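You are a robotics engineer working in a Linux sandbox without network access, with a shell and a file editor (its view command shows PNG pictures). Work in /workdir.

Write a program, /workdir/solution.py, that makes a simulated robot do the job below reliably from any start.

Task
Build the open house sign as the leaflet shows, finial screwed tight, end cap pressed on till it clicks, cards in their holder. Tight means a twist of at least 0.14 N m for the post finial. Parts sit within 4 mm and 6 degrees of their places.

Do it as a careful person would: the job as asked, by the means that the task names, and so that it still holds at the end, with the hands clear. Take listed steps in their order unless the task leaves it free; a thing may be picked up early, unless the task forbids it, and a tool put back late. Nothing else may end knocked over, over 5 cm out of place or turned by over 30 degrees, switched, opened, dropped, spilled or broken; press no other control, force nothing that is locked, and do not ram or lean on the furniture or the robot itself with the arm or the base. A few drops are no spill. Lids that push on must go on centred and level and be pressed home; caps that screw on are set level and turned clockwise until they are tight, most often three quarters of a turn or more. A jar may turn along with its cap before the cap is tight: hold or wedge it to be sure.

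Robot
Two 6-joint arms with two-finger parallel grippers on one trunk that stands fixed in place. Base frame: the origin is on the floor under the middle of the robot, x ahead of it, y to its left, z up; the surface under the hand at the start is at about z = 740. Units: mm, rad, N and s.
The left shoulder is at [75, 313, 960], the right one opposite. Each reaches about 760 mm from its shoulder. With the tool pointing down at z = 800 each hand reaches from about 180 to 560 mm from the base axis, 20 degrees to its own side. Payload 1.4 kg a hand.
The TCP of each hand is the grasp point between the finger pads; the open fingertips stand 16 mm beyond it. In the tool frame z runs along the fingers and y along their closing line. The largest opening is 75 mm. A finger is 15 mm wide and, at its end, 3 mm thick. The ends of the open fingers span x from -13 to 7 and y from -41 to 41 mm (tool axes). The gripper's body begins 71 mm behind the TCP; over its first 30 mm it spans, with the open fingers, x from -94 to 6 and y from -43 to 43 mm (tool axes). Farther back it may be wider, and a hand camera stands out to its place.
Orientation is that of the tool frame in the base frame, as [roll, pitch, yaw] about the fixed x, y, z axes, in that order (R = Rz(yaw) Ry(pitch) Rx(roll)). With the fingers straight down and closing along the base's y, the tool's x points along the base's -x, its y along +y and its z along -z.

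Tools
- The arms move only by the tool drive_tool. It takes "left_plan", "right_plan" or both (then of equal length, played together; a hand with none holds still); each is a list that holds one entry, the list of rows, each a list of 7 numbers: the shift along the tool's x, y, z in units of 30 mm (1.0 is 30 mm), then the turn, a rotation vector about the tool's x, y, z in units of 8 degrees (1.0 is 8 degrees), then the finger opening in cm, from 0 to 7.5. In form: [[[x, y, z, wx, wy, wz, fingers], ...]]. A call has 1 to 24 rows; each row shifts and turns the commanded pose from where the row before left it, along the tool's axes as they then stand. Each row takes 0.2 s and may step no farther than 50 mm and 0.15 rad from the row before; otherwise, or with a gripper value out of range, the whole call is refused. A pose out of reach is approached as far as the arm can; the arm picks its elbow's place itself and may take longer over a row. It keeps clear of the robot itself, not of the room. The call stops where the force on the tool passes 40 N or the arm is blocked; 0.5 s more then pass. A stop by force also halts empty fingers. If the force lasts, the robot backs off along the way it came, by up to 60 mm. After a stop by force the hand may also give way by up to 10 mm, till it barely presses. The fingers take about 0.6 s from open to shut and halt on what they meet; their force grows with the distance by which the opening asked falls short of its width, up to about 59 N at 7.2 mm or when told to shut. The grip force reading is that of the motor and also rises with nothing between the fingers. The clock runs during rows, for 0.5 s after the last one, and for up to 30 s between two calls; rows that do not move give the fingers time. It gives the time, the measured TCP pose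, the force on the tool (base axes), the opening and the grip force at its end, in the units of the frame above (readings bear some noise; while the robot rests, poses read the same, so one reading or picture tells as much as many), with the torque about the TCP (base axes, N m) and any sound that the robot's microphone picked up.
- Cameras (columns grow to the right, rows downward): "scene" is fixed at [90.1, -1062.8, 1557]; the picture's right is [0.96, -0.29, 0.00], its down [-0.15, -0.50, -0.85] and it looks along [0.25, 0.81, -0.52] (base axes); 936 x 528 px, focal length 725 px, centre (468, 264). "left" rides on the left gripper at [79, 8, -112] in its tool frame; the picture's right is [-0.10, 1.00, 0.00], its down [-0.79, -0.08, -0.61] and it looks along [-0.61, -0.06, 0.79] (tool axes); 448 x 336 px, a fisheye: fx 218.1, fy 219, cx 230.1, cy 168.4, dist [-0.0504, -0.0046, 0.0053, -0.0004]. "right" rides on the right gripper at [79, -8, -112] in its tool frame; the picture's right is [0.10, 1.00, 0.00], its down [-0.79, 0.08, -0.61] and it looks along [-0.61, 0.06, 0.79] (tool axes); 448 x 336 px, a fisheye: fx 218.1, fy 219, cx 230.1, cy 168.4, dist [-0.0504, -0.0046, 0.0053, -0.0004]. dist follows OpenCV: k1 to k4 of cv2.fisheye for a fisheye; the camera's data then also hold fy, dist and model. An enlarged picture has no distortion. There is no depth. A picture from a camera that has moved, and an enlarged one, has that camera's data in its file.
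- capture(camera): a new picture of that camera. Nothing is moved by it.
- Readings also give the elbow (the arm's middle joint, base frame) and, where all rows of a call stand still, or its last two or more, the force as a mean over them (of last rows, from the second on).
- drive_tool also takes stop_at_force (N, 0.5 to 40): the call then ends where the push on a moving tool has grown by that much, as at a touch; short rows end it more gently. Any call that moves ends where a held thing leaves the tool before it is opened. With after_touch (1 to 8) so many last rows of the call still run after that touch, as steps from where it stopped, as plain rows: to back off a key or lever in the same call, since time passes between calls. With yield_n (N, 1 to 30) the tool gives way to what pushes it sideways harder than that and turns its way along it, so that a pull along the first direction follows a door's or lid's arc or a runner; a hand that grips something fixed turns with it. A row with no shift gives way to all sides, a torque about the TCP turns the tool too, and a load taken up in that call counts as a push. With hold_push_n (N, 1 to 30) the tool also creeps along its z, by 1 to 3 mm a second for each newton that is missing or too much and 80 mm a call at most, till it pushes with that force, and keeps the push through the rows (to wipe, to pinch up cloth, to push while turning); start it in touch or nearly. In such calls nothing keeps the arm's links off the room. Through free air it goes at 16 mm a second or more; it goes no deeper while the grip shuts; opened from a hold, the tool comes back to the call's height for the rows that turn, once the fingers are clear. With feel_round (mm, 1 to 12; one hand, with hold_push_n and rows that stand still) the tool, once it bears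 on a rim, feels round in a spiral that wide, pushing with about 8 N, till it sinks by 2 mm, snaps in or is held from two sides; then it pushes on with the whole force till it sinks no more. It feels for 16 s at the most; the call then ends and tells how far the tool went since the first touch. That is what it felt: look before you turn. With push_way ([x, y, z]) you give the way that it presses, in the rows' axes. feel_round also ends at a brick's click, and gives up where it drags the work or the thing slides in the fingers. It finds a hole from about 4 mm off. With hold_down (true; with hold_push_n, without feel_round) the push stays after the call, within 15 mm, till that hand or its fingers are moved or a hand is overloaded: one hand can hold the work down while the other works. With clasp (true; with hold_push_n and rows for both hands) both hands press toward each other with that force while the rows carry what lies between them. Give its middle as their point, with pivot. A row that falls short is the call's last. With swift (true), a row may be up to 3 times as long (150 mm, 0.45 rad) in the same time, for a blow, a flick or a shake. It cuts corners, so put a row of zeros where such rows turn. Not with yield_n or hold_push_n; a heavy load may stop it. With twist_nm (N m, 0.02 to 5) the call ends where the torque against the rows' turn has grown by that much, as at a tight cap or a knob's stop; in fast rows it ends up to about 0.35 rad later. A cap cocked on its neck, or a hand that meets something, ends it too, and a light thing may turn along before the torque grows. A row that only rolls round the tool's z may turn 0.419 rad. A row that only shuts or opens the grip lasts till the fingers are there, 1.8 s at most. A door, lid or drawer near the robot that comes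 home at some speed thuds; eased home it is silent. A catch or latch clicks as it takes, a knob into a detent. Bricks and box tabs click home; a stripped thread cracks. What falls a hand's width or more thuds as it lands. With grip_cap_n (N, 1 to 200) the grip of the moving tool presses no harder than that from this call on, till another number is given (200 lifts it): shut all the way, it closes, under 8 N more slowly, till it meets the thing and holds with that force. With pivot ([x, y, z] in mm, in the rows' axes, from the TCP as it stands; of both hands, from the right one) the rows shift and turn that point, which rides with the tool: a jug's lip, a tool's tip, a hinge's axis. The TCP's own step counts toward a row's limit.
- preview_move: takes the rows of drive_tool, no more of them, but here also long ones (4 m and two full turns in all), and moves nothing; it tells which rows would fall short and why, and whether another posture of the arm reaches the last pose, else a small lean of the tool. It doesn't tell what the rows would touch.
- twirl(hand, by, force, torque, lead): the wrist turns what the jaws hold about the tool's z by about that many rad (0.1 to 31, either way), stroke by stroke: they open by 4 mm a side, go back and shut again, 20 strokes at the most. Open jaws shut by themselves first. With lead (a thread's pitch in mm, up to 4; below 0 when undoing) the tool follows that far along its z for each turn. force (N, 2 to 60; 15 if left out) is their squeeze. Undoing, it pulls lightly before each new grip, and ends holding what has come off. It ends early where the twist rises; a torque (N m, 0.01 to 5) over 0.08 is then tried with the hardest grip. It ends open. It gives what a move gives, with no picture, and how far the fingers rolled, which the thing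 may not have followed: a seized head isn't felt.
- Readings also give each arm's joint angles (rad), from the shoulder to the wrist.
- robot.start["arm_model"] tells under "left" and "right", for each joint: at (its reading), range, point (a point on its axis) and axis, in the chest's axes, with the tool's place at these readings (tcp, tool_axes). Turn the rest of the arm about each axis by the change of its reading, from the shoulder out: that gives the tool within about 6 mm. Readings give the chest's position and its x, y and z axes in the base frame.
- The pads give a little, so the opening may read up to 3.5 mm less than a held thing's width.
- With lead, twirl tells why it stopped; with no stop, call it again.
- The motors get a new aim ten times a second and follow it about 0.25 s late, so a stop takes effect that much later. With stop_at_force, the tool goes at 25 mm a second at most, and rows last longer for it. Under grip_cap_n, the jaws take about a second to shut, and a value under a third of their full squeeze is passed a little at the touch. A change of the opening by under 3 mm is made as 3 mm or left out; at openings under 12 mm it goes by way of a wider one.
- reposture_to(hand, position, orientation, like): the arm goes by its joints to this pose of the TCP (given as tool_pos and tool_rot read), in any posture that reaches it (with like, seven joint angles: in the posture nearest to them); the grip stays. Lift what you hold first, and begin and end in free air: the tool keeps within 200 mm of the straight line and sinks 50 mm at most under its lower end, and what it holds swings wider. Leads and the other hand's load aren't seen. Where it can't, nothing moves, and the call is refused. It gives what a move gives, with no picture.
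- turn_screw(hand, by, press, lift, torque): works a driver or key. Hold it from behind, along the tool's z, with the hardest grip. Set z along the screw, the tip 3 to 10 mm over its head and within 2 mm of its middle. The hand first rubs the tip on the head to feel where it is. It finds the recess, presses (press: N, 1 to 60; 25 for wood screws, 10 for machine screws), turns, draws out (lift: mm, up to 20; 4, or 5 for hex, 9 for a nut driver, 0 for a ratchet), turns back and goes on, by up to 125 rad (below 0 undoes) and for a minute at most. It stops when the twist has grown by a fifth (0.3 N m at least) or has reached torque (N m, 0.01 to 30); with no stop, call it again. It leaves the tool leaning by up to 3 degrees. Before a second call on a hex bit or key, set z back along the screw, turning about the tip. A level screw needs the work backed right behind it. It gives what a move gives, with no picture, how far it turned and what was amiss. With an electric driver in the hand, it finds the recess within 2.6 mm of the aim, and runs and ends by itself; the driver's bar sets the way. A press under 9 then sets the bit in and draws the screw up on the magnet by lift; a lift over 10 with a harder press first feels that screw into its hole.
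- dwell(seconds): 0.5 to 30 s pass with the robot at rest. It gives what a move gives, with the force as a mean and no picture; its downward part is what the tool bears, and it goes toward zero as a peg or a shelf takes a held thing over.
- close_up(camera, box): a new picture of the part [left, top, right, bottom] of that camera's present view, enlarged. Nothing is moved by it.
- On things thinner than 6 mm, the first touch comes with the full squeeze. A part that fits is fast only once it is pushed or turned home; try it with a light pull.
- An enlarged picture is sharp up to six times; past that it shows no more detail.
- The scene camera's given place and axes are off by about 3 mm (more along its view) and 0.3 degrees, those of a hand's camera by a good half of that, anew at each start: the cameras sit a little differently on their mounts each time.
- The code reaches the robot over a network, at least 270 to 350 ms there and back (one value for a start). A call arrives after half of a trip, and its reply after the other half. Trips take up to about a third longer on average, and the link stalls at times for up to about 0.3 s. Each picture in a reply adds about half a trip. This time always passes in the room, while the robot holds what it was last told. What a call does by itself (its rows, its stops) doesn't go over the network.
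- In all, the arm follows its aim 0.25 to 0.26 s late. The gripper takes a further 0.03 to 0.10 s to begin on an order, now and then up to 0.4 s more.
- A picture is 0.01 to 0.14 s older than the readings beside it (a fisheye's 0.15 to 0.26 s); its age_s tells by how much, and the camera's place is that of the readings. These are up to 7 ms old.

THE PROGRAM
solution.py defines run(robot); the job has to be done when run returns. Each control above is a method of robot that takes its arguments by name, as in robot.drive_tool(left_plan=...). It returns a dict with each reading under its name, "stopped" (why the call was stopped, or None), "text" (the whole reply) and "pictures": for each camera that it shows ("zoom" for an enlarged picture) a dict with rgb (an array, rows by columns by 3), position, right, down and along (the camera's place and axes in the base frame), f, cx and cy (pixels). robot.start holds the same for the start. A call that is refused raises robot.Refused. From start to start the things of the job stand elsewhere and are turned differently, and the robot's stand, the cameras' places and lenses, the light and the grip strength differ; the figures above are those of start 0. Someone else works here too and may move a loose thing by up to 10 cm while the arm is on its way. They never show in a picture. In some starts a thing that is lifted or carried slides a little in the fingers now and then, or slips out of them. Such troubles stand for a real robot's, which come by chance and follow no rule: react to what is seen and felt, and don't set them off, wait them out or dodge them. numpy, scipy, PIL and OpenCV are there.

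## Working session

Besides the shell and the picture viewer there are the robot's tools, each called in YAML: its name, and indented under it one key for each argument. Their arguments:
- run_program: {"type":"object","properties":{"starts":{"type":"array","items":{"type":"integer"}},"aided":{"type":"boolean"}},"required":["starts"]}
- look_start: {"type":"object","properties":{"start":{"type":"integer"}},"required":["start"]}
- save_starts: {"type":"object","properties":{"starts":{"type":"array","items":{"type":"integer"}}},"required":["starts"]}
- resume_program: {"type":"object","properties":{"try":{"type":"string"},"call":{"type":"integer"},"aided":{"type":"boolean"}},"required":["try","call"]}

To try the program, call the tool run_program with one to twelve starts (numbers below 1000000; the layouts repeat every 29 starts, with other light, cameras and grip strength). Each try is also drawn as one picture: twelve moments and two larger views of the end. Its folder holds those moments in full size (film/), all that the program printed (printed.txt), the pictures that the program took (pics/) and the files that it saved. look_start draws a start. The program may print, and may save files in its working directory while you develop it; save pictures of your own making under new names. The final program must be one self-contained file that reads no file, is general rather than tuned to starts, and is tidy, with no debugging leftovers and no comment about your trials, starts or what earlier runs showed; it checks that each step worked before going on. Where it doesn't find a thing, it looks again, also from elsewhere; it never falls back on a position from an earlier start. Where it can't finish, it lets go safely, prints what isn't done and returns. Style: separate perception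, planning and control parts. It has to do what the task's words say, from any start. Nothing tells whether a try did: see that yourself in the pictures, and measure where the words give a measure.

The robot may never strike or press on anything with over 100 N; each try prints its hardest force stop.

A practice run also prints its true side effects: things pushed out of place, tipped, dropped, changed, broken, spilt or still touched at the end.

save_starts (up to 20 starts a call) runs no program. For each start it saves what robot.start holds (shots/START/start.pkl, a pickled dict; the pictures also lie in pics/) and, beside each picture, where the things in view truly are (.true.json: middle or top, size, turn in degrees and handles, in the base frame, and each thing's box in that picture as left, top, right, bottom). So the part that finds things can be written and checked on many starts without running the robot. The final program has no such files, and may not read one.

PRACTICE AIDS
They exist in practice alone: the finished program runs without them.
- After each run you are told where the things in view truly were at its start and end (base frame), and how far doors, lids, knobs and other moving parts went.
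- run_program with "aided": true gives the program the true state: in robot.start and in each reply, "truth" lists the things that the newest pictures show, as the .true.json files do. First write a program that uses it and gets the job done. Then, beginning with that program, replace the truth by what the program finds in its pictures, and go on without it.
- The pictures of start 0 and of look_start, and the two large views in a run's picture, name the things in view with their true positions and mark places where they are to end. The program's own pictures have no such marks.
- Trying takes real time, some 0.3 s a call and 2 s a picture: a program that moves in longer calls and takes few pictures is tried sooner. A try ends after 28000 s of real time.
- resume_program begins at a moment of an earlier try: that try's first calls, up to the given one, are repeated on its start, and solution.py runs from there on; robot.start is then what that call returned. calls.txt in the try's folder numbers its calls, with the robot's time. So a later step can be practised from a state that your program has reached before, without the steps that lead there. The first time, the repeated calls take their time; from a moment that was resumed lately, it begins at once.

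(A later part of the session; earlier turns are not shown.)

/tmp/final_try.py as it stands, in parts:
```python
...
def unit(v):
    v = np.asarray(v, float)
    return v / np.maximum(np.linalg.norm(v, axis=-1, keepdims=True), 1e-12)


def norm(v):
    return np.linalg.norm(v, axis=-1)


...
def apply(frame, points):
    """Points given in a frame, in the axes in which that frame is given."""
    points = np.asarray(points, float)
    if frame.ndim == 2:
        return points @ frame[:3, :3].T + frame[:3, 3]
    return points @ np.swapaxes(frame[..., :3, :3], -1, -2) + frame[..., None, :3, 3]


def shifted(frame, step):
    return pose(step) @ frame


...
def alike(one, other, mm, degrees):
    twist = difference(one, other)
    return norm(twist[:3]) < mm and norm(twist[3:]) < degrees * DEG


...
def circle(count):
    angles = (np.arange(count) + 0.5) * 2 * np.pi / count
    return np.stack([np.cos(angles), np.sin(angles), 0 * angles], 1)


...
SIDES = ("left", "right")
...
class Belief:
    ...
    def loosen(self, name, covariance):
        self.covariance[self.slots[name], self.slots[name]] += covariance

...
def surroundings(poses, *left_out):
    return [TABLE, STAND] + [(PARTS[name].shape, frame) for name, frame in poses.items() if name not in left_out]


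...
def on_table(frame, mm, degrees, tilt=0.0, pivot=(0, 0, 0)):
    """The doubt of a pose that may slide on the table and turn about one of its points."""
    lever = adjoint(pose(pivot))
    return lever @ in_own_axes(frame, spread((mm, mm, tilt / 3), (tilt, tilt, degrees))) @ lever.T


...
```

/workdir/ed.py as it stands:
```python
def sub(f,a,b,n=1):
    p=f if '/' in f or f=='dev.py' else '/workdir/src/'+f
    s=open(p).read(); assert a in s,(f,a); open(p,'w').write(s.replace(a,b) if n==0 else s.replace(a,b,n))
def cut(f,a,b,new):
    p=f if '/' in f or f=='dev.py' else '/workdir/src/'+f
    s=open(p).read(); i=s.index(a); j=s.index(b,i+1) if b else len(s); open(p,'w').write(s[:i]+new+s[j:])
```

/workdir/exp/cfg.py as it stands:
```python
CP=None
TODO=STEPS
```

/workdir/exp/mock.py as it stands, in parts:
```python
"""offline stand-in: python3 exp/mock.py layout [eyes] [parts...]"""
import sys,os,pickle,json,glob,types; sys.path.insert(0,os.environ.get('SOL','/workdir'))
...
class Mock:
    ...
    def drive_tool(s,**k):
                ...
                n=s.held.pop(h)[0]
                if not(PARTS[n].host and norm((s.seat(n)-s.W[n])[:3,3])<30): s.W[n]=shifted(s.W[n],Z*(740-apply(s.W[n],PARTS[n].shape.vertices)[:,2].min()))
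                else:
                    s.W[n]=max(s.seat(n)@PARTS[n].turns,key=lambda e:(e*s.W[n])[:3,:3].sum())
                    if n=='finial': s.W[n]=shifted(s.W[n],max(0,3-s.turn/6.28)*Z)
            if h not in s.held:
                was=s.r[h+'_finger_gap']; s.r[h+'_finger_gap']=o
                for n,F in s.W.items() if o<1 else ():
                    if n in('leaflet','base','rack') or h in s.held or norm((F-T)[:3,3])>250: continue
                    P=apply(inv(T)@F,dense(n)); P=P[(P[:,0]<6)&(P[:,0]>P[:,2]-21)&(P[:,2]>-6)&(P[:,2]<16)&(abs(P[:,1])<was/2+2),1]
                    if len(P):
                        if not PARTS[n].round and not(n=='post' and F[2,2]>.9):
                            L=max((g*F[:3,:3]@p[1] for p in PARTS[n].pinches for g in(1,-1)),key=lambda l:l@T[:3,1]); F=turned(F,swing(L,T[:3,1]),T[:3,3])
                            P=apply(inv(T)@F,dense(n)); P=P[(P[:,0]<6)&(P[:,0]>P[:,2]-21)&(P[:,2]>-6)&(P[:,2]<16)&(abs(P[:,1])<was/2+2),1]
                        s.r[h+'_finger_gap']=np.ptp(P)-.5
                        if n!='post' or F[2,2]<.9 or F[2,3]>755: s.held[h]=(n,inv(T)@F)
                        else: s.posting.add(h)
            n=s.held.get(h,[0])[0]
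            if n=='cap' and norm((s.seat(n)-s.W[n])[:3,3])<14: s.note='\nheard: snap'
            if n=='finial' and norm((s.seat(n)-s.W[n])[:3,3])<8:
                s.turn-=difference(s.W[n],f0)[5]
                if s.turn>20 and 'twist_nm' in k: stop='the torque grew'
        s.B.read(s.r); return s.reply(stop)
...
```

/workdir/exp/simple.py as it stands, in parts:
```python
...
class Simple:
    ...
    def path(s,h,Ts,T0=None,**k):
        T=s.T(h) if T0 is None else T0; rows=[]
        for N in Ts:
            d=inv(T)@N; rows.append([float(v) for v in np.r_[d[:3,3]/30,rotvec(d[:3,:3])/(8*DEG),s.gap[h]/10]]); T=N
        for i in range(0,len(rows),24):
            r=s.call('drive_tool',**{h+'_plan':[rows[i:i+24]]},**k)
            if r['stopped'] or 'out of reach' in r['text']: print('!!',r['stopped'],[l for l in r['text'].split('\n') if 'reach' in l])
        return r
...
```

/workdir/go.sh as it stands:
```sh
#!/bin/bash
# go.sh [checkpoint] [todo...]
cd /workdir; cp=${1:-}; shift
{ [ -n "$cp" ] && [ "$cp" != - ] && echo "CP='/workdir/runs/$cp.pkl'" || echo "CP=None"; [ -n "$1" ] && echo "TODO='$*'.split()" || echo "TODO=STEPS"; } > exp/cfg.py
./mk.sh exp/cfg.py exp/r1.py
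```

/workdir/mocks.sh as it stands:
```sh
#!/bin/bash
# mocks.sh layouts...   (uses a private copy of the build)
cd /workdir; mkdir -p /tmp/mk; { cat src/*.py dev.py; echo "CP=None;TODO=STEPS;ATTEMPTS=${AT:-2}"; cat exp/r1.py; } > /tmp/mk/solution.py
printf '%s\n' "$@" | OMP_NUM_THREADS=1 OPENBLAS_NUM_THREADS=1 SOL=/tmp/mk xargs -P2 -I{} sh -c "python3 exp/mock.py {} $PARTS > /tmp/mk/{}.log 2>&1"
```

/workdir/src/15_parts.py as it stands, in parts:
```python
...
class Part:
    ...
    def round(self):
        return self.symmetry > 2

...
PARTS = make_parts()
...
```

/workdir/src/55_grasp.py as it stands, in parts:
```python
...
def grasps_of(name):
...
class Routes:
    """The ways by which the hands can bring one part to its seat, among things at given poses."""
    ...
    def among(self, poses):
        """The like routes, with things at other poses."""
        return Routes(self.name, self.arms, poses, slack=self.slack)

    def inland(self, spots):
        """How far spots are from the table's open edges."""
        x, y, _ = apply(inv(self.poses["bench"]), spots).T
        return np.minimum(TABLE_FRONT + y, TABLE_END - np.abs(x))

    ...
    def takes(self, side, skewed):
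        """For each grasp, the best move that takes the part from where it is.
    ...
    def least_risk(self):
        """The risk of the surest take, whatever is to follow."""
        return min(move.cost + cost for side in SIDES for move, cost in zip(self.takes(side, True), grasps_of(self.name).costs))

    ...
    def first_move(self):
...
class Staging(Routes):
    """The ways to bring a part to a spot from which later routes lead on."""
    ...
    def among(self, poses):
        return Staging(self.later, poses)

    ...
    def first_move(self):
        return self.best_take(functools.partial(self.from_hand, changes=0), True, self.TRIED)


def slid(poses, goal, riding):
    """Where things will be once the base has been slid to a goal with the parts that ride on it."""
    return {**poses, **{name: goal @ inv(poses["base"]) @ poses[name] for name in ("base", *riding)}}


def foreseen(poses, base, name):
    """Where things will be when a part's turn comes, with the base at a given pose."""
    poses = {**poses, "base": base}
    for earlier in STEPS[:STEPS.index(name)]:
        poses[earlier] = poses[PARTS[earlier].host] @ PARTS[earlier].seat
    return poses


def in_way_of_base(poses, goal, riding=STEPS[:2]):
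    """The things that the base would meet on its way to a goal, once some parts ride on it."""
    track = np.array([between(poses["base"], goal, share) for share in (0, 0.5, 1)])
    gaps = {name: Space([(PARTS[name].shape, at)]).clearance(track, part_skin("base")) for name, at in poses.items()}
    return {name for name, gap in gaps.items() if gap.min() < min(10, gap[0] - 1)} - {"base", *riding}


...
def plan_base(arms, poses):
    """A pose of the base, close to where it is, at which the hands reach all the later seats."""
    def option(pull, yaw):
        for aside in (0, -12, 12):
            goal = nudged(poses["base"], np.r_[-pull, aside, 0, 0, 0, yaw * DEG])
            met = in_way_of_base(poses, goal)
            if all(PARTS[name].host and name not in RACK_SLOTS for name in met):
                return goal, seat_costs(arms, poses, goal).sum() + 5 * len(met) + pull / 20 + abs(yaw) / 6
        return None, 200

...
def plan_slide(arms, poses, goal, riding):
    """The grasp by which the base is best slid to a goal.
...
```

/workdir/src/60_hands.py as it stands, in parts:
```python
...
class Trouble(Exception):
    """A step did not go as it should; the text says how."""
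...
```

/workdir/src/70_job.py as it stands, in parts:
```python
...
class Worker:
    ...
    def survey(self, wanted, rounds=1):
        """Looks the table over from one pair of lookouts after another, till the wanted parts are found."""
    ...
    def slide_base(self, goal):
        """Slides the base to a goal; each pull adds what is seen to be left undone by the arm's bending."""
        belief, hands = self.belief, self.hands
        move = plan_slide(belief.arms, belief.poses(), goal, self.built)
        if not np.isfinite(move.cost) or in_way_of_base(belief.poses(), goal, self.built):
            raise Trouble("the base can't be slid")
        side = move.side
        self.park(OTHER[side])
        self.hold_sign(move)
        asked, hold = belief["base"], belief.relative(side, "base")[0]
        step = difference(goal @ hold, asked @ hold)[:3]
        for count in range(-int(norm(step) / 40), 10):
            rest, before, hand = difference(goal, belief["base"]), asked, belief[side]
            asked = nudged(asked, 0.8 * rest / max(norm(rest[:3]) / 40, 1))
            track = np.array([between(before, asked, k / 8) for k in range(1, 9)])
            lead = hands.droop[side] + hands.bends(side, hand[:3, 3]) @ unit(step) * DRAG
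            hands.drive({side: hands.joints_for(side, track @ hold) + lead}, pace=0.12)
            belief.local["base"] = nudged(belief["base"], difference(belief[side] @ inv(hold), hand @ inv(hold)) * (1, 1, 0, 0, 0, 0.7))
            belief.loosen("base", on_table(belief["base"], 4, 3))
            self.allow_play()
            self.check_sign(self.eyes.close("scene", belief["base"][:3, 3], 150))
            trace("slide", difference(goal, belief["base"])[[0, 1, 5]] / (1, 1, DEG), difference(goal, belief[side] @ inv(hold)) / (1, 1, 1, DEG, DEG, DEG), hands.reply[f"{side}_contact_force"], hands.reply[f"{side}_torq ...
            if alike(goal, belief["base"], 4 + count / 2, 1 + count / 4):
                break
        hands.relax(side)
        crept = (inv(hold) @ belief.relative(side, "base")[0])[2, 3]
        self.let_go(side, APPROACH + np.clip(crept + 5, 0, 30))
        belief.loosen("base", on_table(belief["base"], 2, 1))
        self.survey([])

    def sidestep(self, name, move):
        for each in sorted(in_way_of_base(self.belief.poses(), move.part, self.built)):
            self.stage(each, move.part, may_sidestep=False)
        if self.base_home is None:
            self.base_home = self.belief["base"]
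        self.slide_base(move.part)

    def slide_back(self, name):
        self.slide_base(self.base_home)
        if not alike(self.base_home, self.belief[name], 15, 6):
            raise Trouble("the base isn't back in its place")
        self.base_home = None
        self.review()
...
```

```bash
cd /workdir && python3 - <<'E'
from ed import *
sub('exp/mock.py',"if n in('leaflet','base','rack') or h in s.held","if n in('leaflet','rack') or n=='base' and T[2,3]<765 or h in s.held")
sub('exp/mock.py',"if not PARTS[n].round and not(n=='post' and F[2,2]>.9):","if not PARTS[n].round and not(n=='post' and F[2,2]>.9) and n!='base':")
sub('exp/mock.py',"if n!='post' or F[2,2]<.9 or F[2,3]>755: s.held","if n!='base' and (n!='post' or F[2,2]<.9 or F[2,3]>755): s.held")
E
sed -n 1,162p src/15_parts.py; ls shots/9/pics; cat exp/r1.py; cat dev.py
```

```text
# ======================================================================================
# Models: the parts of the sign
# ======================================================================================
# A part's frame is as in the finished sign: x along the sign's arm, z up.

TABLE_TOP = 740.0
TABLE_FRONT, TABLE_END = 280.0, 540.0  # how far the table reaches in front of the base, and to either side
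UPRIGHT, ON_SIDE, ON_END, INVERTED = np.eye(3), rot(X * np.pi / 2), rot(-Y * np.pi / 2), rot(X * np.pi)


@dataclass
class Part:
    """A part's looks, where it may be pinched, and how it joins its host."""

    shape: Shape
    paint: int                 # the colour by which it is found
    symmetry: int              # turns about z that leave it the same
    rests: tuple = (UPRIGHT,)  # ways to stand or lie, the usual one first
    pinches: tuple = ()        # (middle, closing line, width, cost)
    host: str = None
    seat: np.ndarray = None    # its pose in the host's frame
    way: np.ndarray = None     # the way in, in the host's frame
    travel: float = 0.0        # from the first touch to the seat
    noses: tuple = ((0, 0, 0),)  # the points of the part that enter, one after the other
    corner: tuple = None       # from the nose to a corner, if it is to enter corner first
    inset: tuple = (3.5,) * 3  # that corner is set this far inside the mouth
    hollow: bool = False       # the nose goes round its host, not into it
    steady: tuple = (0,)       # the costs of setting it down in the first of these ways
    bite: float = 4.0          # this deep in a mouth, it is surely in
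    spare: float = 0.0         # it may be let go this far short of the seat
    lift: float = 0.0          # on its way in it rides this far above the seat
    yaws: tuple = (0, 360)     # the range of degrees by which it may be turned in its usual rest
    footing: float = 0.0       # it first stands in the rack, this far above the table

    @property
    def round(self):
        return self.symmetry > 2

    @property
    def turns(self):
        return pose(axes=rot(np.arange(self.symmetry)[:, None] * Z * 2 * np.pi / self.symmetry))


def make_parts():
    base = Shape().block((-130, -65, 0), (130, 65, 22), BROWN, 3, [((-109.7, -52.7, 17), (-10.3, -25.3, 22))])
    base.block((-108, 2, 18), (-62, 48, 56), WHITE, 3, [((-99.3, 10.7, 18), (-70.7, 39.3, 56))])
    base.sticker((5, -49, 22.5), (115, -31, 22.5), LABEL, Z)
    bench = Shape().solid(corners((-900, 440, 0), (900, 500, 900)), ANY).solid(corners((565, -190, 0), (900, 440, 165)), ANY)
    rack = Shape().block((-80, -65, 0), (80, 65, 18), TAN, 1, [((-70.4, -53.2, 4), (21.3, -38.3, 18))])
    rack.hole((57.5, -30, 18), Z, 4.5)
    leaflet = Shape().wedge([(x, y, z) for x in (-210, 210) for y, z in ((-97, 1), (-95, 0), (50, 265), (52, 264))], WHITE)
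    leaflet.solid(np.array([(side * x, y, z) for side in (-1, 1) for x, y, z in ((208, -94, 0), (190, 45, 240), (190, 96, 0))], float), ANY)
    post = Shape().block((-14, -14, 0), (14, 14, 200), WHITE, 1.5, [((-14, -8.25, 150.2), (14, 8.25, 172.5))])
    post.rod(pose(), [(2.9, 200), (2.9, 210), (2, 211)], BRASS)
    arm = Shape().block((-56, -8, -28), (186, 8, 0), WHITE, 1, [((43, -2.85, -8), (130, 2.85, 0)),
                                                               ((-56, -8, -28), (0, 8, -22))])
    arm.hole((-39.5, 0, 0), Z, 4.1).rod(pose((186, 0, -14), ON_END.T), [(5, 0), (5, 8.6), (3.6, 10)], BRASS)
    arm.line(np.array([-56.0, -8, -22]), np.array([-56.0, 8, -22]), -X, -Z, 1)
    for side in (-Y, Y):
        arm.line(8 * side + (-56, 0, -22), 8 * side + (0, 0, -22), side, -Z, 1)
    arm.edges = arm.edges[arm.distance(arm.edges[:, :3]) < 0.5]
    peg = Shape().rod(pose(), [(2.7, 0), (3.85, 1.3), (3.85, 26)], BRASS).rod(pose(), [(8, 26), (8, 38), (6, 40)], BRASS)
    panel = Shape().block((-65, -2.5, 0), (65, 2.5, 79), TEAL, 0.5)
    for x in (-52, 52):
        panel.block((x - 5, -12.3, 85.7), (x + 5, 12.3, 122.7), BRASS, 1, [((x - 5, -9.15, 88.8), (x + 5, 9.15, 119.7))])
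        panel.solid(corners((x - 4, -2.5, 79), (x + 4, 2.5, 85.7)), BRASS)
    cap = Shape().rod(pose(), [(15, 0), (15, 11.5)], BLACK).dome((0, 0, 11.5), (15, 15, 7.5), BLACK)
    cap.edges = cap.edges[cap.edges[:, 2] < 1]
    rider = Shape().block((-42, -2.5, 0), (42, 2.5, 32), RED, 1)
    finial = Shape().rod(pose(), [(16, 0), (16, 11)], WHITE, 0.3).dome((0, 0, 27), (15, 15, 15), WHITE)
    finial.hole((0, 0, 0), -Z, 3.3)
    holder = Shape().block((-49, -13, 0), (49, 13, 28), TAN, 1, [((-45.5, -7.5, 4), (45.5, 7.5, 28))])
    cards = Shape().block((-44.5, -6.5, 0), (44.5, 6.5, 51), WHITE, 1)
    return {
        "base": Part(base, BROWN, 1, pinches=[((-85, 25, 47), line, 46, 0) for line in (X, Y)]),
        "bench": Part(bench, ANY, 1),  # the wall behind the table and the counter beside it, from where the base first lies
        "rack": Part(rack, TAN, 1),
        "leaflet": Part(leaflet, ANY, 1, yaws=(-180, -45)),
        "post": Part(post, WHITE, 2, (ON_END, ON_SIDE),
                     [((0, 0, z), line, 28, abs(z - 90) / 20) for z in (25, 80, 100, 120, 140, 185) for line in (X, Y)]
                     + [((0, 0, 160), Y, 28, 3.5)],
                     "base", pose((-85, 25, 12)), -Z, 44, corner=(14, 14, 0)),
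        "arm": Part(arm, WHITE, 1, (UPRIGHT, ON_SIDE, ON_SIDE.T, INVERTED),
                    [((x, 0, -14), line, width, abs(x - 55) / 30) for x in (20, 45, 70, 95, 120, 145, 170)
                     for line, width in ((Y, 16), (Z, 28))],
                    "post", pose((14, 0, 172.3)), -X, 56, [(-56, 0, -11)], (0, 8, 11)),
        "peg": Part(peg, BRASS, 24, (UPRIGHT, rot(X * 81 * DEG), INVERTED),
                    [((x, 0, 33 + abs(x) / 2), Y, 16, abs(x) / 2) for x in (-2, 0, 2)] + [((0, 0, 8), Y, 7.7, 1)],
                    "arm", pose((-39.5, 0, -26)), -Z, 26, steady=(5, 0), spare=10),
        "panel": Part(panel, TEAL, 1, (UPRIGHT, rot(X * 83.5 * DEG), rot(-X * 83.5 * DEG)),
                      [((x, 0, z), Y, width, cost) for x in (-52, 52)
                       for z, width, cost in ((106, 24.6, 0), (68, 5, 0.6), (40, 5, 1.5), (15, 5, 2.5))]
                      + [((x, y, 104.2), Z, 37, 12) for x in (-52, 52) for y in (-11.5, 11.5)]
                      + [((x, 0, 106), X, 10, 0.5) for x in (-52, 52)] + [((0, 0, 67), Y, 5, 0)],
                      "arm", pose((86.5, 0, -119.7)), -X, 156.5, [(-57, 0, 104.2), (47, 0, 104.2)], (0, 8, 14),
                      hollow=True, steady=(), lift=1.4, yaws=(-200, -20), footing=4),
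        "cap": Part(cap, BLACK, 24, (UPRIGHT, ON_SIDE, INVERTED), [((0, 0, 8), Y, 30, 0), ((0, 0, 10), Y, 30, 0.2)],
                    "arm", pose((186, 0, -14), ON_END.T), -X, 10, bite=-1),
        "rider": Part(rider, RED, 1, (UPRIGHT, ON_SIDE, ON_SIDE.T, INVERTED),
                      [((x, 0, 22), Y, 5, abs(x) / 60) for x in (-32, -16, 0, 16, 32)]
                      + [((x, y, 16), Z, 32, 2) for x in (-25, 25) for y in (-4, 4)],
                      "arm", pose((86.5, 0, -8)), -Z, 8, corner=(42, 2.5, 0), inset=(0, 2.5, 0),
                      steady=(4,), yaws=(-200, -20), footing=8),
        "finial": Part(finial, WHITE, 24, (rot(X * 93 * DEG), UPRIGHT), [((0, 0, 9), Y, 32, 0), ((0, 0, 28), Y, 30, 2)],
                       "post", pose((0, 0, 200)), -Z, 11, steady=(1, 0), bite=1.2),
        "holder": Part(holder, TAN, 2, (UPRIGHT, ON_SIDE, INVERTED),
                       [((x, 0, 16), Y, 26, abs(x) / 60) for x in (-36, -18, 0, 18, 36)]
                       + [((x, 0, 14), Z, 28, 1) for x in (-36, 0, 36)]
                       + [((x, y, 28), Y, 5.5, 12) for x in (-20, 20) for y in (-10.25, 10.25)],
                       "base", pose((-60, -39, 17)), -Z, 5, corner=(49, 13, 0), bite=2.5),
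        "cards": Part(cards, WHITE, 2, (UPRIGHT, ON_SIDE),
                      [((x, 0, 38), Y, 13, abs(x) / 60) for x in (-32, -16, 0, 16, 32)]
                      + [((x, y, 25.5), Z, 51, 6) for x in (-25, 25) for y in (-3.5, 3.5)],
                      "holder", pose((0, 0, 4)), -Z, 24, corner=(44.5, 6.5, 0)),
    }


PARTS = make_parts()
# How far each part may shift and turn in its seat, in its own axes.
PLAY = {"post": spread(0.2, 0.6), "arm": spread((1, 0.2, 0.2), 0.6), "peg": spread(0.2, 1),
        "panel": spread((2.5, 2, 0.2), (1.2, 0.2, 0.6)), "cap": spread(0.1, 0.3), "rider": spread((1, 0.2, 0.2), (3, 0.3, 0.3)),
        "finial": spread(0.1, 0.3), "holder": spread(0.4, 0.4), "cards": spread(0.6, (2, 0.3, 0.7))}
# Patches with print or an opening, which tell apart poses that have the same outline.
MARKS = {"post": [((x, -12, 146), (x, 12, 177)) for x in (-14, 14)],
         "arm": [((45, -6, 0), (128, 6, 0)), ((-47, -6, 0), (-32, 6, 0))],
         "rider": [((-35, y, 20), (35, y, 27.5)) for y in (-2.5, 2.5)],
         "holder": [((-43, -11, 28), (43, 11, 28))],
         "cards": [((-38, y, 29), (38, y, 46)) for y in (-6.5, 6.5)],
         "cap": []}
RACK_SLOTS = {"panel": pose((0, 41.5, 4)), "rider": pose((-26, 0, 8))}
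TABLE = (Shape().solid(corners((-400, -1500, 0), (1500, 1500, TABLE_TOP)), GREEN), pose())


def is_same_place(name, one, other, mm, degrees):
    """Whether two poses of a part are alike at its middle, but for turns that leave it the same."""
    middle = pose(PARTS[name].shape.middle)
    return any(alike(one @ turn @ middle, other @ middle, mm, degrees) for turn in PARTS[name].turns)


def twins_of(name):
    """The motions that leave a part's bulk where it is, whatever becomes of its details."""
    part = PARTS[name]
    bulk = np.vstack(list(itertools.compress(part.shape.hulls, np.equal(part.shape.paints, part.paint))))
    size, middle = np.ptp(bulk, axis=0), (bulk.min(0) + bulk.max(0)) / 2
    return [turned(pose(), turn.as_rotvec(), middle) for turn in Rotation.create_group("C2" if part.round else "O", "X")
            if np.abs(np.abs(turn.apply(size)) - size).max() < 3]


def cocked_poses(name):
    """Poses, in its host's frame, of a part that has tipped over to one side just after its first touch."""
    part = PARTS[name]
    at = shifted(part.seat, (3 - part.travel) * part.way)
    tilts = min(14 / part.shape.radius, 25 * DEG) * circle(4) @ rot(swing(Z, part.way)).T
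    return np.array([turned(at, tilt, apply(at, part.noses[0])) for tilt in tilts])


def resting(name, rest):
    """The pose of a part that rests on the table with its middle over the origin."""
    shape = PARTS[name].shape
    return pose((TABLE_TOP - ((shape.vertices - shape.middle) @ rest[2]).min()) * Z, rest) @ pose(-shape.middle)


000_left.json
000_left.png
000_left.true.json
000_right.json
000_right.png
000_right.true.json
000_scene.json
000_scene.png
000_scene.true.json
def run(robot):
    try:
        w=restore(Worker,Spy(robot),CP) if CP else Worker(Spy(robot))
        DEV['todo']=TODO; CP or w.begin(); w.build(); w.stand_down()
        w.eyes.whole('scene'); trace('END undone',[n for n in TODO if not w.is_done(n)],sign_truth())
    except (Trouble,SystemExit) as e: trace('END',repr(e)); print(repr(e))
    except Exception as e: trace('END CRASH',repr(e),[(f.name,f.lineno) for f in traceback.extract_tb(e.__traceback__)[::-1][:6]])
# ---- development only
import pickle, time, os, traceback
np.set_printoptions(precision=2, suppress=True, linewidth=200)
LIMIT = 5400
DEV = dict(log=None, n=0, calls=0, pics=0, t0=time.time(), truth={}, robot=None)
def trace(*a):
    if DEV['log'] is None: DEV['log'] = open('trace.txt', 'w')
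    print('%d %.0fs' % (DEV['calls'], time.time() - DEV['t0']), *[round(float(x), 2) if isinstance(x, (float, np.floating)) else x for x in a], file=DEV['log'], flush=True)
def overlay(belief, view, names):
    im = np.ascontiguousarray(view.picture.rgb.astype('u1')); poses = belief.poses()
    for n in names:
        p = Probes(view.picture, PARTS[n].shape, belief.relative(n, view.camera)[0], view.things(belief, poses, n), spread(0, 0), 260)
        if p.count:
            for u, v in zip(p.pixels, Match([p], [np.eye(6)]).pull(np.zeros(p.count))[0]):
                cv2.circle(im, tuple(int(x) for x in u * 16), 10, (0, 255, 0) if v > .35 else (255, 0, 255), -1, cv2.LINE_AA, 4)
    if im.shape[1] > 448: im = cv2.resize(im[:, 204:732], (448, 448), interpolation=cv2.INTER_AREA)
    return np.pad(im, ((0, 448 - len(im)), (0, 0), (0, 0)))
def trace_fit(belief, s, views, names):
    if not views or DEV.get('quiet'): return
    DEV['n'] += 1; n = names[0]; c = views[0].camera; m = PARTS[n].shape.middle
    a, b = belief.relative(n, c)[0], s.belief.relative(n, c)[0]
    trace('fit#%d' % DEV['n'], n + '+' * (len(names) - 1), 'n%d f%d w%d%s moved %.1fmm %.1fdeg' % (s.expected, 100 * s.found, 100 * s.weakest, ' p%d' % (100 * s.painted) * (s.painted is not Sighting.painted), norm(apply(a, m) - apply(b, m)), norm(difference(a, b)[3:]) / DEG))
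    caller = [f.name for f in traceback.extract_stack()]
    if 'near_pinch' in caller and 'search_hand' not in caller and (s.merit < .36 and DEV['n'] < 500 or DEV['n'] % 23 == 0): keep_case(belief, views, n)
    if (n != 'base' or s.found < .45) and ('search_hand' not in caller or s.merit > .36) and DEV['n'] < 900:
        show = set(names) | {k for k in s.belief.poses() if k == 'base' or s.belief.parent[k] in PARTS}
        cv2.imwrite('f%03d.jpg' % DEV['n'], np.hstack([overlay(s.belief, v, show) for v in views])[..., ::-1])
def keep_case(belief, views, n):
    b = dict(vars(belief)); b['arms'] = {s: a.flaws for s, a in b['arms'].items()}
    pickle.dump((n, b, [(v.camera, {**vars(v.picture), 'rgb': cv2.imencode('.jpg', v.picture.rgb.astype('u1'), [1, 97])[1]}) for v in views]), open('case_%d.pkl' % DEV['n'], 'wb'))
def checkpoint(w, tag):
    keep = {k: v for k, v in vars(w).items() if k not in ('belief', 'eyes', 'hands', 'last_hold')}
    b = dict(vars(w.belief)); b['arms'] = {s: a.flaws for s, a in b['arms'].items()}
    pickle.dump((keep, b, w.eyes.tones, {k: getattr(w.hands, k) for k in ('aim', 'opening', 'droop')}, None), open('cp_%d.pkl' % DEV['calls'], 'wb'))
    if not DEV.get('kept'): DEV['kept'] = 1; pickle.dump({**DEV['start']}, open('start.pkl', 'wb'))
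    trace('checkpoint', tag)
def restore(cls, robot, path):
    keep, b, tones, h, start = pickle.load(open(path, 'rb')); robot.start = DEV['start'] = start or pickle.load(open(os.path.dirname(path) + '/start.pkl', 'rb'))
    w = cls(robot); vars(w).update(keep); w.eyes.tones = tones; vars(w.hands).update(h)
    for s, f in b.pop('arms').items(): w.belief.arms[s].flaws = f
    vars(w.belief).update(b); DEV['calls'] = int(path.split('_')[-1][:-4]); return w
NAMES = {'sign base': 'base', 'sign parts rack': 'rack', 'sign post': 'post', 'sign arm': 'arm', 'brass locking peg': 'peg', 'hanging sign panel': 'panel', 'rider strip': 'rider', 'card holder': 'holder', 'sales card pack': 'cards', 'arm end cap': 'cap', 'post finial': 'finial', 'sign leaflet': 'leaflet'}
def true_pose(t):
    n = NAMES[t['name']]; T = pose(np.r_[t['centre'][:2], 0], rot(Z * t['yaw'] * DEG)) @ resting(n, PARTS[n].rests[0])
    if n in ('panel', 'rider'): T[2, 3] = t['foot_top_z'][0]
    return T
def off_truth(n, at):
    if n not in DEV['truth']: return ''
    T = true_pose(DEV['truth'][n]); m = PARTS[n].shape.middle
    return 'off %.0fmm %.0fdeg' % (norm(apply(at, m) - DEV['truth'][n]['centre']), min(norm(difference(at @ u, T)[3:]) for u in PARTS[n].turns) / DEG)
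def sign_truth():
    t = DEV['truth']; out = []
    if 'base' not in t: return ''
    x = rot(Z * t['base']['yaw'] * DEG)[:, 0]
    for a, b, d in (('post', 'base', -85), ('arm', 'post', 85), ('panel', 'arm', 15.2), ('rider', 'arm', 16.5)):
        if a in t and b in t and norm(np.subtract(t[a]['centre'], t[b]['centre'])[:2] - d * x[:2]) < 60: out.append('%s%+.1f' % (a[:2], np.subtract(t[a]['centre'], t[b]['centre']) @ x - d) + ('z%d' % t[a]['centre'][2] if a == 'rider' else ''))
    return 'true ' + ' '.join(out)
class Spy:
    def __init__(s, robot): s.r = robot; s.start = DEV['start'] = robot.start; s.Refused = robot.Refused; s.note(robot.start)
    def note(s, r):
        for t in r.get('truth', []):
            if t['name'] in NAMES: DEV['truth'][NAMES[t['name']]] = t
    def __getattr__(s, name):
        def f(**k):
            if time.time() - DEV['t0'] > LIMIT: raise SystemExit('time limit')
            try: r = getattr(s.r, name)(**k)
            except s.Refused as e: trace('REFUSED', name, e); raise
            DEV['calls'] += 1; s.note(r)
            if 'chest axes' in r['text']:
                extra = r['text'].split('chest axes')[-1].split('\n')[1:]
                if extra: trace('TEXT', name, ' | '.join(extra)[:330])
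            return r
        return f
```

View /workdir/shots/9/pics/000_scene.png

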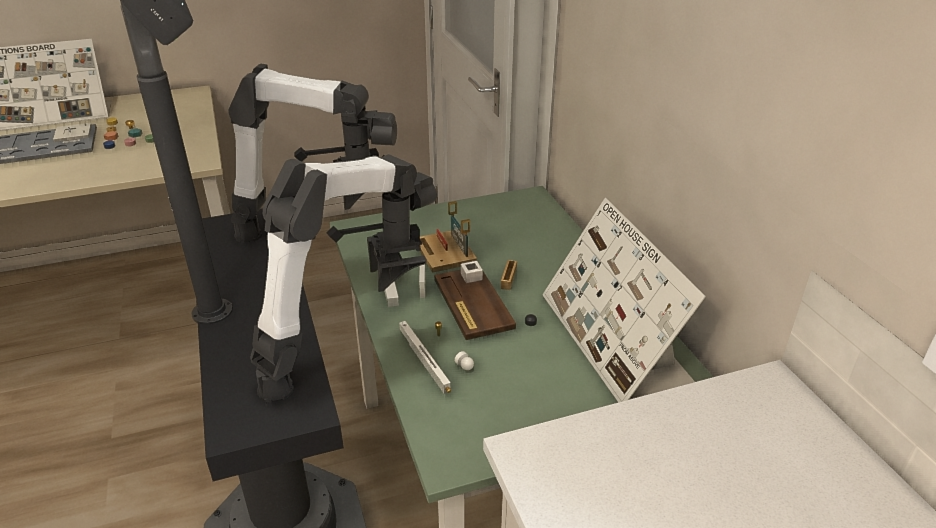

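```bash
cd /workdir && ./go.sh - && cat > exp/ss.py <<'E'
import sys,os; sys.path.insert(0,'/workdir/exp')
from mock import *
import time
k=int(sys.argv[1]); m=Mock(k); os.chdir('/tmp')
poses=dict(m.W); poses['bench']=poses['base']
print({n:(apply(T,PARTS[n].shape.middle)[:2].round().tolist(), round(np.degrees(np.arctan2(T[1,0],T[0,0])))) for n,T in poses.items()})
arms=m.B.arms; name='holder'; base=plan_base(arms,poses)
later=Routes(name,arms,foreseen(poses,base,name),surroundings(poses,name))
R=Staging(later,poses); riding=['base']
t=time.time(); opts=[]
for step in (*50 * circle(12), *90 * circle(16), *120 * circle(24),*150*circle(24)):
    goal = shifted(poses["base"], step)
    met = in_way_of_base(poses, goal, riding)
    if R.inland(goal[:3, 3]) > 120 and all(PARTS[n].host and PARTS[n].steady and n != name for n in met):
        short = slid(poses, shifted(goal, -6 * unit(step)), riding)
        then = R.among({n: at for n, at in short.items() if n not in met})
        r=[min((mv.cost + c,w) for mv, c,w in zip(then.takes(side, True), grasps_of(name).costs,grasps_of(name).widths)) for side in SIDES]
        print(step.round(),round(R.inland(goal[:3,3])),sorted(met),np.round(r,1).tolist(),round(plan_slide(arms,poses,goal,riding).cost,1),round(plan_slide(arms,{n:a for n,a in poses.items() if n not in met},goal,riding).cost,1))
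print(time.time()-t)
E
(OMP_NUM_THREADS=1 python3 exp/ss.py 9 > /tmp/a9 2>&1 & OMP_NUM_THREADS=1 python3 exp/ss.py 16 > /tmp/a16 2>&1; wait; cat /tmp/a9 /tmp/a16)
```

```text
{'post': ([387.0, 138.0], -96), 'arm': ([393.0, -191.0], -81), 'peg': ([451.0, -114.0], -161), 'panel': ([616.0, 225.0], -89), 'rider': ([573.0, 250.0], -89), 'holder': ([697.0, 48.0], -122), 'cards': ([468.0, 87.0], 73), 'cap': ([680.0, -139.0], 170), 'finial': ([476.0, -239.0], -162), 'base': ([570.0, -25.0], -90), 'rack': ([574.0, 224.0], -89), 'leaflet': ([855.0, -275.0], -90), 'bench': ([725.0, -25.0], -90)}
[-48.  13.   0.] 232 ['cards', 'peg'] [[29.6, 5.5], [inf, 5.5]] 1.5 0.1
[-48. -13.   0.] 232 ['cards', 'peg'] [[29.6, 5.5], [inf, 5.5]] 1.6 0.1
[-35. -35.   0.] 245 ['cards'] [[31.8, 5.5], [inf, 5.5]] 2.1 0.2
[-13. -48.   0.] 267 [] [[30.7, 5.5], [inf, 5.5]] 5.2 5.2
[ 13. -48.   0.] 293 [] [[31.8, 5.5], [inf, 5.5]] 7.5 7.5
[-88.  18.   0.] 192 ['cards', 'peg'] [[27.4, 5.5], [34.1, 5.5]] 1.6 0.1
[-88. -18.   0.] 192 ['cards', 'peg'] [[27.4, 5.5], [34.1, 5.5]] 1.5 0.1
[-75. -50.   0.] 205 ['cards', 'peg'] [[27.4, 5.5], [34.1, 5.5]] 1.6 0.1
[-50. -75.   0.] 230 ['finial', 'peg'] [[29.0, 5.5], [inf, 5.5]] 2.8 2.8
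[-18. -88.   0.] 262 ['finial'] [[29.4, 5.5], [inf, 5.5]] 4.9 4.9
[-119.   16.    0.] 161 ['arm', 'cards', 'peg', 'post'] [[27.4, 5.5], [17.6, 26.0]] inf 0.0
[-119.  -16.    0.] 161 ['arm', 'cards', 'peg', 'post'] [[27.4, 5.5], [17.6, 26.0]] inf 0.0
[-111.  -46.    0.] 169 ['arm', 'cards', 'peg', 'post'] [[27.4, 5.5], [34.1, 5.5]] 1.9 0.0
[-95. -73.   0.] 185 ['arm', 'cards', 'finial', 'peg'] [[27.4, 5.5], [34.1, 5.5]] 1.6 0.0
[-73. -95.   0.] 207 ['cards', 'finial', 'peg'] [[28.3, 5.5], [34.1, 5.5]] 2.4 0.2
[ -46. -111.    0.] 234 ['finial', 'peg'] [[28.2, 5.5], [inf, 5.5]] 4.5 4.5
[ -16. -119.    0.] 264 ['finial'] [[28.2, 5.5], [inf, 5.5]] 8.7 8.7
[  16. -119.    0.] 296 [] [[28.2, 5.5], [inf, 5.5]] inf inf
[-149.   20.    0.] 131 ['arm', 'cards', 'peg', 'post'] [[27.4, 5.5], [17.6, 26.0]] inf 0.0
[-149.  -20.    0.] 131 ['arm', 'cards', 'peg', 'post'] [[27.4, 5.5], [17.6, 26.0]] 6.6 0.0
[-139.  -57.    0.] 141 ['arm', 'cards', 'finial', 'peg', 'post'] [[27.4, 5.5], [17.6, 26.0]] 2.1 0.0
[-119.  -91.    0.] 161 ['arm', 'cards', 'finial', 'peg'] [[27.4, 5.5], [34.1, 5.5]] 1.6 0.0
[ -91. -119.    0.] 189 ['arm', 'cards', 'finial', 'peg'] [[28.1, 5.5], [34.1, 5.5]] 2.6 0.0
[ -57. -139.    0.] 223 ['finial', 'peg'] [[28.2, 5.5], [inf, 5.5]] 5.3 5.3
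[ -20. -149.    0.] 260 ['finial'] [[28.2, 5.5], [inf, 5.5]] inf inf
[  20. -149.    0.] 300 [] [[28.2, 5.5], [inf, 5.5]] inf inf
29.696969985961914
{'post': ([382.0, 73.0], -99), 'arm': ([322.0, -207.0], -74), 'peg': ([435.0, 275.0], -133), 'panel': ([603.0, 224.0], -88), 'rider': ([560.0, 248.0], -88), 'holder': ([712.0, -56.0], 141), 'cards': ([464.0, 137.0], 98), 'cap': ([563.0, -286.0], 9), 'finial': ([466.0, -344.0], -70), 'base': ([520.0, -75.0], -90), 'rack': ([561.0, 222.0], -88), 'leaflet': ([805.0, -325.0], -90), 'bench': ([675.0, -75.0], -90)}
[48. 13.  0.] 328 [] [[inf, 5.5], [30.6, 5.5]] 0.4 0.4
[35. 35.  0.] 315 [] [[inf, 5.5], [30.6, 5.5]] 0.1 0.1
[13. 48.  0.] 293 ['cards'] [[inf, 5.5], [30.6, 5.5]] 0.1 0.1
[-13.  48.   0.] 267 ['cards'] [[inf, 5.5], [30.6, 5.5]] 0.1 0.1
[-35.  35.   0.] 245 ['cards'] [[inf, 5.5], [29.5, 5.5]] 0.1 0.1
[-48.  13.   0.] 232 [] [[inf, 5.5], [29.3, 5.5]] 0.1 0.1
[-48. -13.   0.] 232 [] [[inf, 5.5], [29.4, 5.5]] 0.1 0.1
[-35. -35.   0.] 245 [] [[inf, 5.5], [30.5, 5.5]] 0.1 0.1
[-13. -48.   0.] 267 [] [[inf, 5.5], [30.8, 5.5]] 0.1 0.1
[ 13. -48.   0.] 293 [] [[inf, 5.5], [30.8, 5.5]] 0.1 0.1
[ 35. -35.   0.] 315 [] [[inf, 5.5], [31.9, 5.5]] 0.3 0.3
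[ 48. -13.   0.] 328 [] [[inf, 5.5], [30.6, 5.5]] 0.9 0.9
[50. 75.  0.] 330 ['cards'] [[inf, 5.5], [28.8, 5.5]] 1.1 0.1
[-75.  50.   0.] 205 ['cards', 'post'] [[inf, 5.5], [18.2, 26.0]] 0.5 0.0
[-88.  18.   0.] 192 ['post'] [[inf, 5.5], [18.2, 26.0]] 0.1 0.0
[-88. -18.   0.] 192 ['post'] [[inf, 5.5], [18.2, 26.0]] 0.1 0.0
[-75. -50.   0.] 205 ['post'] [[inf, 5.5], [27.0, 5.5]] 0.1 0.0
[-50. -75.   0.] 230 [] [[inf, 5.5], [28.2, 5.5]] 0.1 0.1
[-18. -88.   0.] 262 ['cap'] [[inf, 5.5], [27.0, 5.5]] 0.1 0.1
[ 18. -88.   0.] 298 ['cap'] [[inf, 5.5], [30.1, 5.5]] 0.1 0.1
[ 50. -75.   0.] 330 ['cap'] [[inf, 5.5], [33.9, 5.5]] 0.2 0.2
[-95.  73.   0.] 185 ['cards', 'post'] [[inf, 5.5], [18.2, 26.0]] 2.2 0.0
[-111.   46.    0.] 169 ['cards', 'post'] [[inf, 5.5], [18.2, 26.0]] 0.1 0.0
[-119.   16.    0.] 161 ['post'] [[inf, 5.5], [18.2, 26.0]] 0.1 0.0
[-119.  -16.    0.] 161 ['arm', 'post'] [[inf, 5.5], [18.2, 26.0]] 0.1 0.0
[-111.  -46.    0.] 169 ['arm', 'post'] [[inf, 5.5], [18.2, 26.0]] 0.1 0.0
[-95. -73.   0.] 185 ['arm', 'post'] [[inf, 5.5], [18.2, 26.0]] 0.1 0.0
[-73. -95.   0.] 207 ['post'] [[inf, 5.5], [27.0, 5.5]] 0.1 0.1
[ -46. -111.    0.] 234 ['cap', 'finial'] [[inf, 5.5], [27.0, 5.5]] 0.1 0.1
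[ -16. -119.    0.] 264 ['cap', 'finial'] [[inf, 5.5], [27.0, 5.5]] 0.1 0.1
[  16. -119.    0.] 296 ['cap', 'finial'] [[inf, 5.5], [28.4, 5.5]] 0.1 0.1
[  46. -111.    0.] 326 ['cap'] [[inf, 5.5], [30.1, 5.5]] 0.1 0.1
[-119.   91.    0.] 161 ['cards', 'post'] [[inf, 5.5], [18.2, 26.0]] 0.1 0.0
[-139.   57.    0.] 141 ['arm', 'cards', 'post'] [[inf, 5.5], [18.2, 26.0]] 0.1 0.0
[-149.   20.    0.] 131 ['arm', 'post'] [[inf, 5.5], [18.2, 26.0]] 0.2 0.0
[-149.  -20.    0.] 131 ['arm', 'post'] [[inf, 5.5], [18.2, 26.0]] 0.1 0.0
[-139.  -57.    0.] 141 ['arm', 'post'] [[inf, 5.5], [18.2, 26.0]] 0.1 0.0
[-119.  -91.    0.] 161 ['arm', 'post'] [[inf, 5.5], [18.2, 26.0]] 0.1 0.0
[ -91. -119.    0.] 189 ['arm', 'finial'] [[inf, 5.5], [18.2, 26.0]] 0.1 0.1
[ -57. -139.    0.] 223 ['cap', 'finial'] [[inf, 5.5], [18.2, 26.0]] 0.1 0.1
[ -20. -149.    0.] 260 ['cap', 'finial'] [[inf, 5.5], [18.2, 26.0]] 0.1 0.1
[  20. -149.    0.] 300 ['cap', 'finial'] [[inf, 5.5], [18.2, 26.0]] 0.1 0.1
[  57. -139.    0.] 337 ['cap'] [[inf, 5.5], [18.3, 26.0]] 0.1 0.1
[  91. -119.    0.] 371 ['cap'] [[inf, 5.5], [31.3, 5.5]] 0.4 0.4
49.386847257614136
```

```bash
cd /workdir && python3 - <<'E'
from ed import *
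f='src/55_grasp.py'
sub(f,'''                short = slid(poses, shifted(goal, -6 * unit(step)), riding)
                then = self.among({name: at for name, at in short.items() if name not in met})
                options.append((then.least_risk() + 2 + norm(step) / 40 + 2 * len(met), goal, then))
        for cost, goal, then in sorted(options, key=lambda option: option[0])[:4]:
            if np.isfinite(cost) and np.isfinite(then.first_move().cost + plan_slide(self.arms, poses, goal, riding).cost):
''','''                left = {name: at for name, at in poses.items() if name not in met}
                then = self.among(slid(left, shifted(goal, -6 * unit(step)), riding))
                options.append((then.least_risk() + 2 + norm(step) / 40 + len(met), goal, left, then))
        for cost, goal, left, then in sorted(options, key=lambda option: option[0])[:4]:
            if np.isfinite(cost) and np.isfinite(then.first_move().cost + plan_slide(self.arms, left, goal, riding).cost):
''')
f='src/70_job.py'
sub(f,'''        self.slide_base(move.part)

    def slide_back(self, name):
        self.slide_base(self.base_home)
        if not alike(self.base_home, self.belief[name], 15, 6):
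            raise Trouble("the base isn't back in its place")
''','''        self.slide_base(move.part)

    def slide_back(self, name):
        self.slide_base(self.base_home)
''')
sub(f,'''        belief.loosen("base", on_table(belief["base"], 2, 1))
        self.survey([])
''','''        belief.loosen("base", on_table(belief["base"], 2, 1))
        self.survey([])
        if not alike(goal, belief["base"], 15, 6):
            raise Trouble("the base hasn't gone where it should")
''')
E
./go.sh - && time PARTS="post arm peg" ./mocks.sh 9 16; for k in 9 16; do grep -E "MOVE|TROUBLE|END|slide|BASE" runs/mock$k/trace.txt | cut -c1-150; done
```

```text
Still running in the background as job /tmp/bash_jobs.1000/5c563e6441de (pid 13831).
```

```bash
cd /workdir; for k in 9 16; do grep -E "MOVE|TROUBLE|END|slide|BASE" runs/mock$k/trace.txt | cut -c1-130; done
```

```text
13 57s BASE [-21.   0.  -6.]
13 64s MOVE cap take right 21.49 7.32  staging
21 66s MOVE cap set down right 12.42 inf  staging
29 96s MOVE holder sidestep None 26.23 inf 2.0 staging
29 98s MOVE arm take right 10.18 1.75  staging
36 100s MOVE arm set down right 8.35 inf  staging
45 104s MOVE cards take left 12.19 0.05  staging
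52 104s MOVE cards set down left 12.15 inf  staging
60 109s MOVE peg take right 13.52 0.01  staging
67 111s MOVE peg set down right 13.51 inf  staging
75 115s MOVE post take left 10.52 1.92  staging
82 116s MOVE post set down left 8.53 inf  staging
99 120s slide [-73.61   5.87   0.56] [-73.61   5.87   9.87  -1.57  -2.81   0.56] [-0.5, 0.6, -0.3] [0.0, -0.02, -0.02] 46.57 off 4
100 120s slide [-41.24   2.81   0.37] [-41.22   2.79  10.14  -1.66  -2.89   0.36] [-0.5, 0.6, -0.3] [0.0, -0.02, -0.02] 46.62 off 
101 120s slide [-9.42  0.28  0.12] [-9.41  0.25 10.01 -1.73 -2.83  0.12] [-0.5, 0.6, -0.3] [0.0, -0.02, -0.02] 46.66 off 111mm 0de
102 120s slide [-1.91  0.2   0.07] [-1.91  0.17  9.86 -1.69 -2.81  0.07] [-0.5, 0.6, -0.3] [0.0, -0.02, -0.02] 46.64 off 118mm 0de
108 168s MOVE holder shove right 16.76 inf 2.0 staging
116 222s MOVE holder shove right 3.5 inf 2.0 staging
133 232s slide [70.27 -6.5  -0.42] [ 70.27  -6.5  -11.65   1.38   3.09  -0.42] [-0.5, 0.6, -0.3] [0.0, -0.02, -0.02] 45.8 off 71mm
134 232s slide [38.93 -4.   -0.15] [ 38.91  -3.98 -11.41   1.3    3.01  -0.15] [-0.5, 0.6, -0.3] [0.0, -0.02, -0.02] 45.79 off 39m
135 232s slide [ 7.69 -1.08  0.  ] [  7.68  -1.05 -11.62   1.25   3.06   0.01] [-0.5, 0.6, -0.3] [0.0, -0.02, -0.02] 45.79 off 8mm
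136 232s slide [ 1.59 -0.14  0.04] [  1.58  -0.12 -11.69   1.27   3.06   0.04] [-0.5, 0.6, -0.3] [0.0, -0.02, -0.02] 45.79 off 2mm
142 239s MOVE post take left 11.54 2.18  
150 241s MOVE post hand over left 9.37 inf  
161 242s MOVE post place right 0.09 inf  
13 62s BASE [-42.   0.  -9.]
13 110s MOVE holder sidestep None 23.46 inf  staging
13 114s MOVE post take left 10.33 1.92  staging
20 115s MOVE post set down left 8.32 inf  staging
36 120s slide [-42.02   3.89   0.75] [-42.02   3.89  11.    -1.96  -3.01   0.75] [0.4, 0.7, -0.2] [0.0, 0.0, 0.01] 46.32 off 48mm 
37 121s slide [-9.81  0.3   0.24] [-9.8   0.28 11.2  -2.08 -3.06  0.24] [0.4, 0.7, -0.2] [0.0, 0.0, 0.01] 46.53 off 80mm 0deg
38 121s slide [-1.97  0.24  0.1 ] [-1.96  0.22 11.03 -2.04 -3.05  0.1 ] [0.4, 0.7, -0.2] [0.0, 0.0, 0.01] 46.62 off 88mm 0deg
45 126s MOVE holder take right 38.71 18.21  staging
53 126s MOVE holder set down right 19.8 inf  staging
69 127s slide [42.23 -5.82 -0.51] [ 42.23  -5.82 -11.31   1.57   2.88  -0.51] [0.4, 0.7, -0.2] [0.0, 0.0, 0.01] 45.94 off 43mm 1de
70 127s slide [10.96 -1.86 -0.04] [ 10.95  -1.84 -11.15   1.5    2.81  -0.04] [0.4, 0.7, -0.2] [0.0, 0.0, 0.01] 45.92 off 11mm 0de
71 127s slide [ 2.19 -0.24  0.04] [  2.18  -0.23 -11.31   1.53   2.83   0.04] [0.4, 0.7, -0.2] [0.0, 0.0, 0.01] 45.93 off 2mm 0deg
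77 128s MOVE post take left 2.56 2.02  
85 128s MOVE post place left 0.55 inf  
101 139s MOVE arm take right 5.0 3.0  
109 140s MOVE arm place right 2.0 inf  
131 153s slide [ 1.78 -0.04 -0.78] [ 1.78 -0.04  7.35 -0.64 -1.73 -0.78] [0.4, 0.7, -0.2] [0.0, 0.0, 0.01] 27.83 off 44mm 8deg
137 155s MOVE peg take left 4.75 2.28  
144 155s MOVE peg place left 1.18 inf  
163 156s END undone [] true 
```

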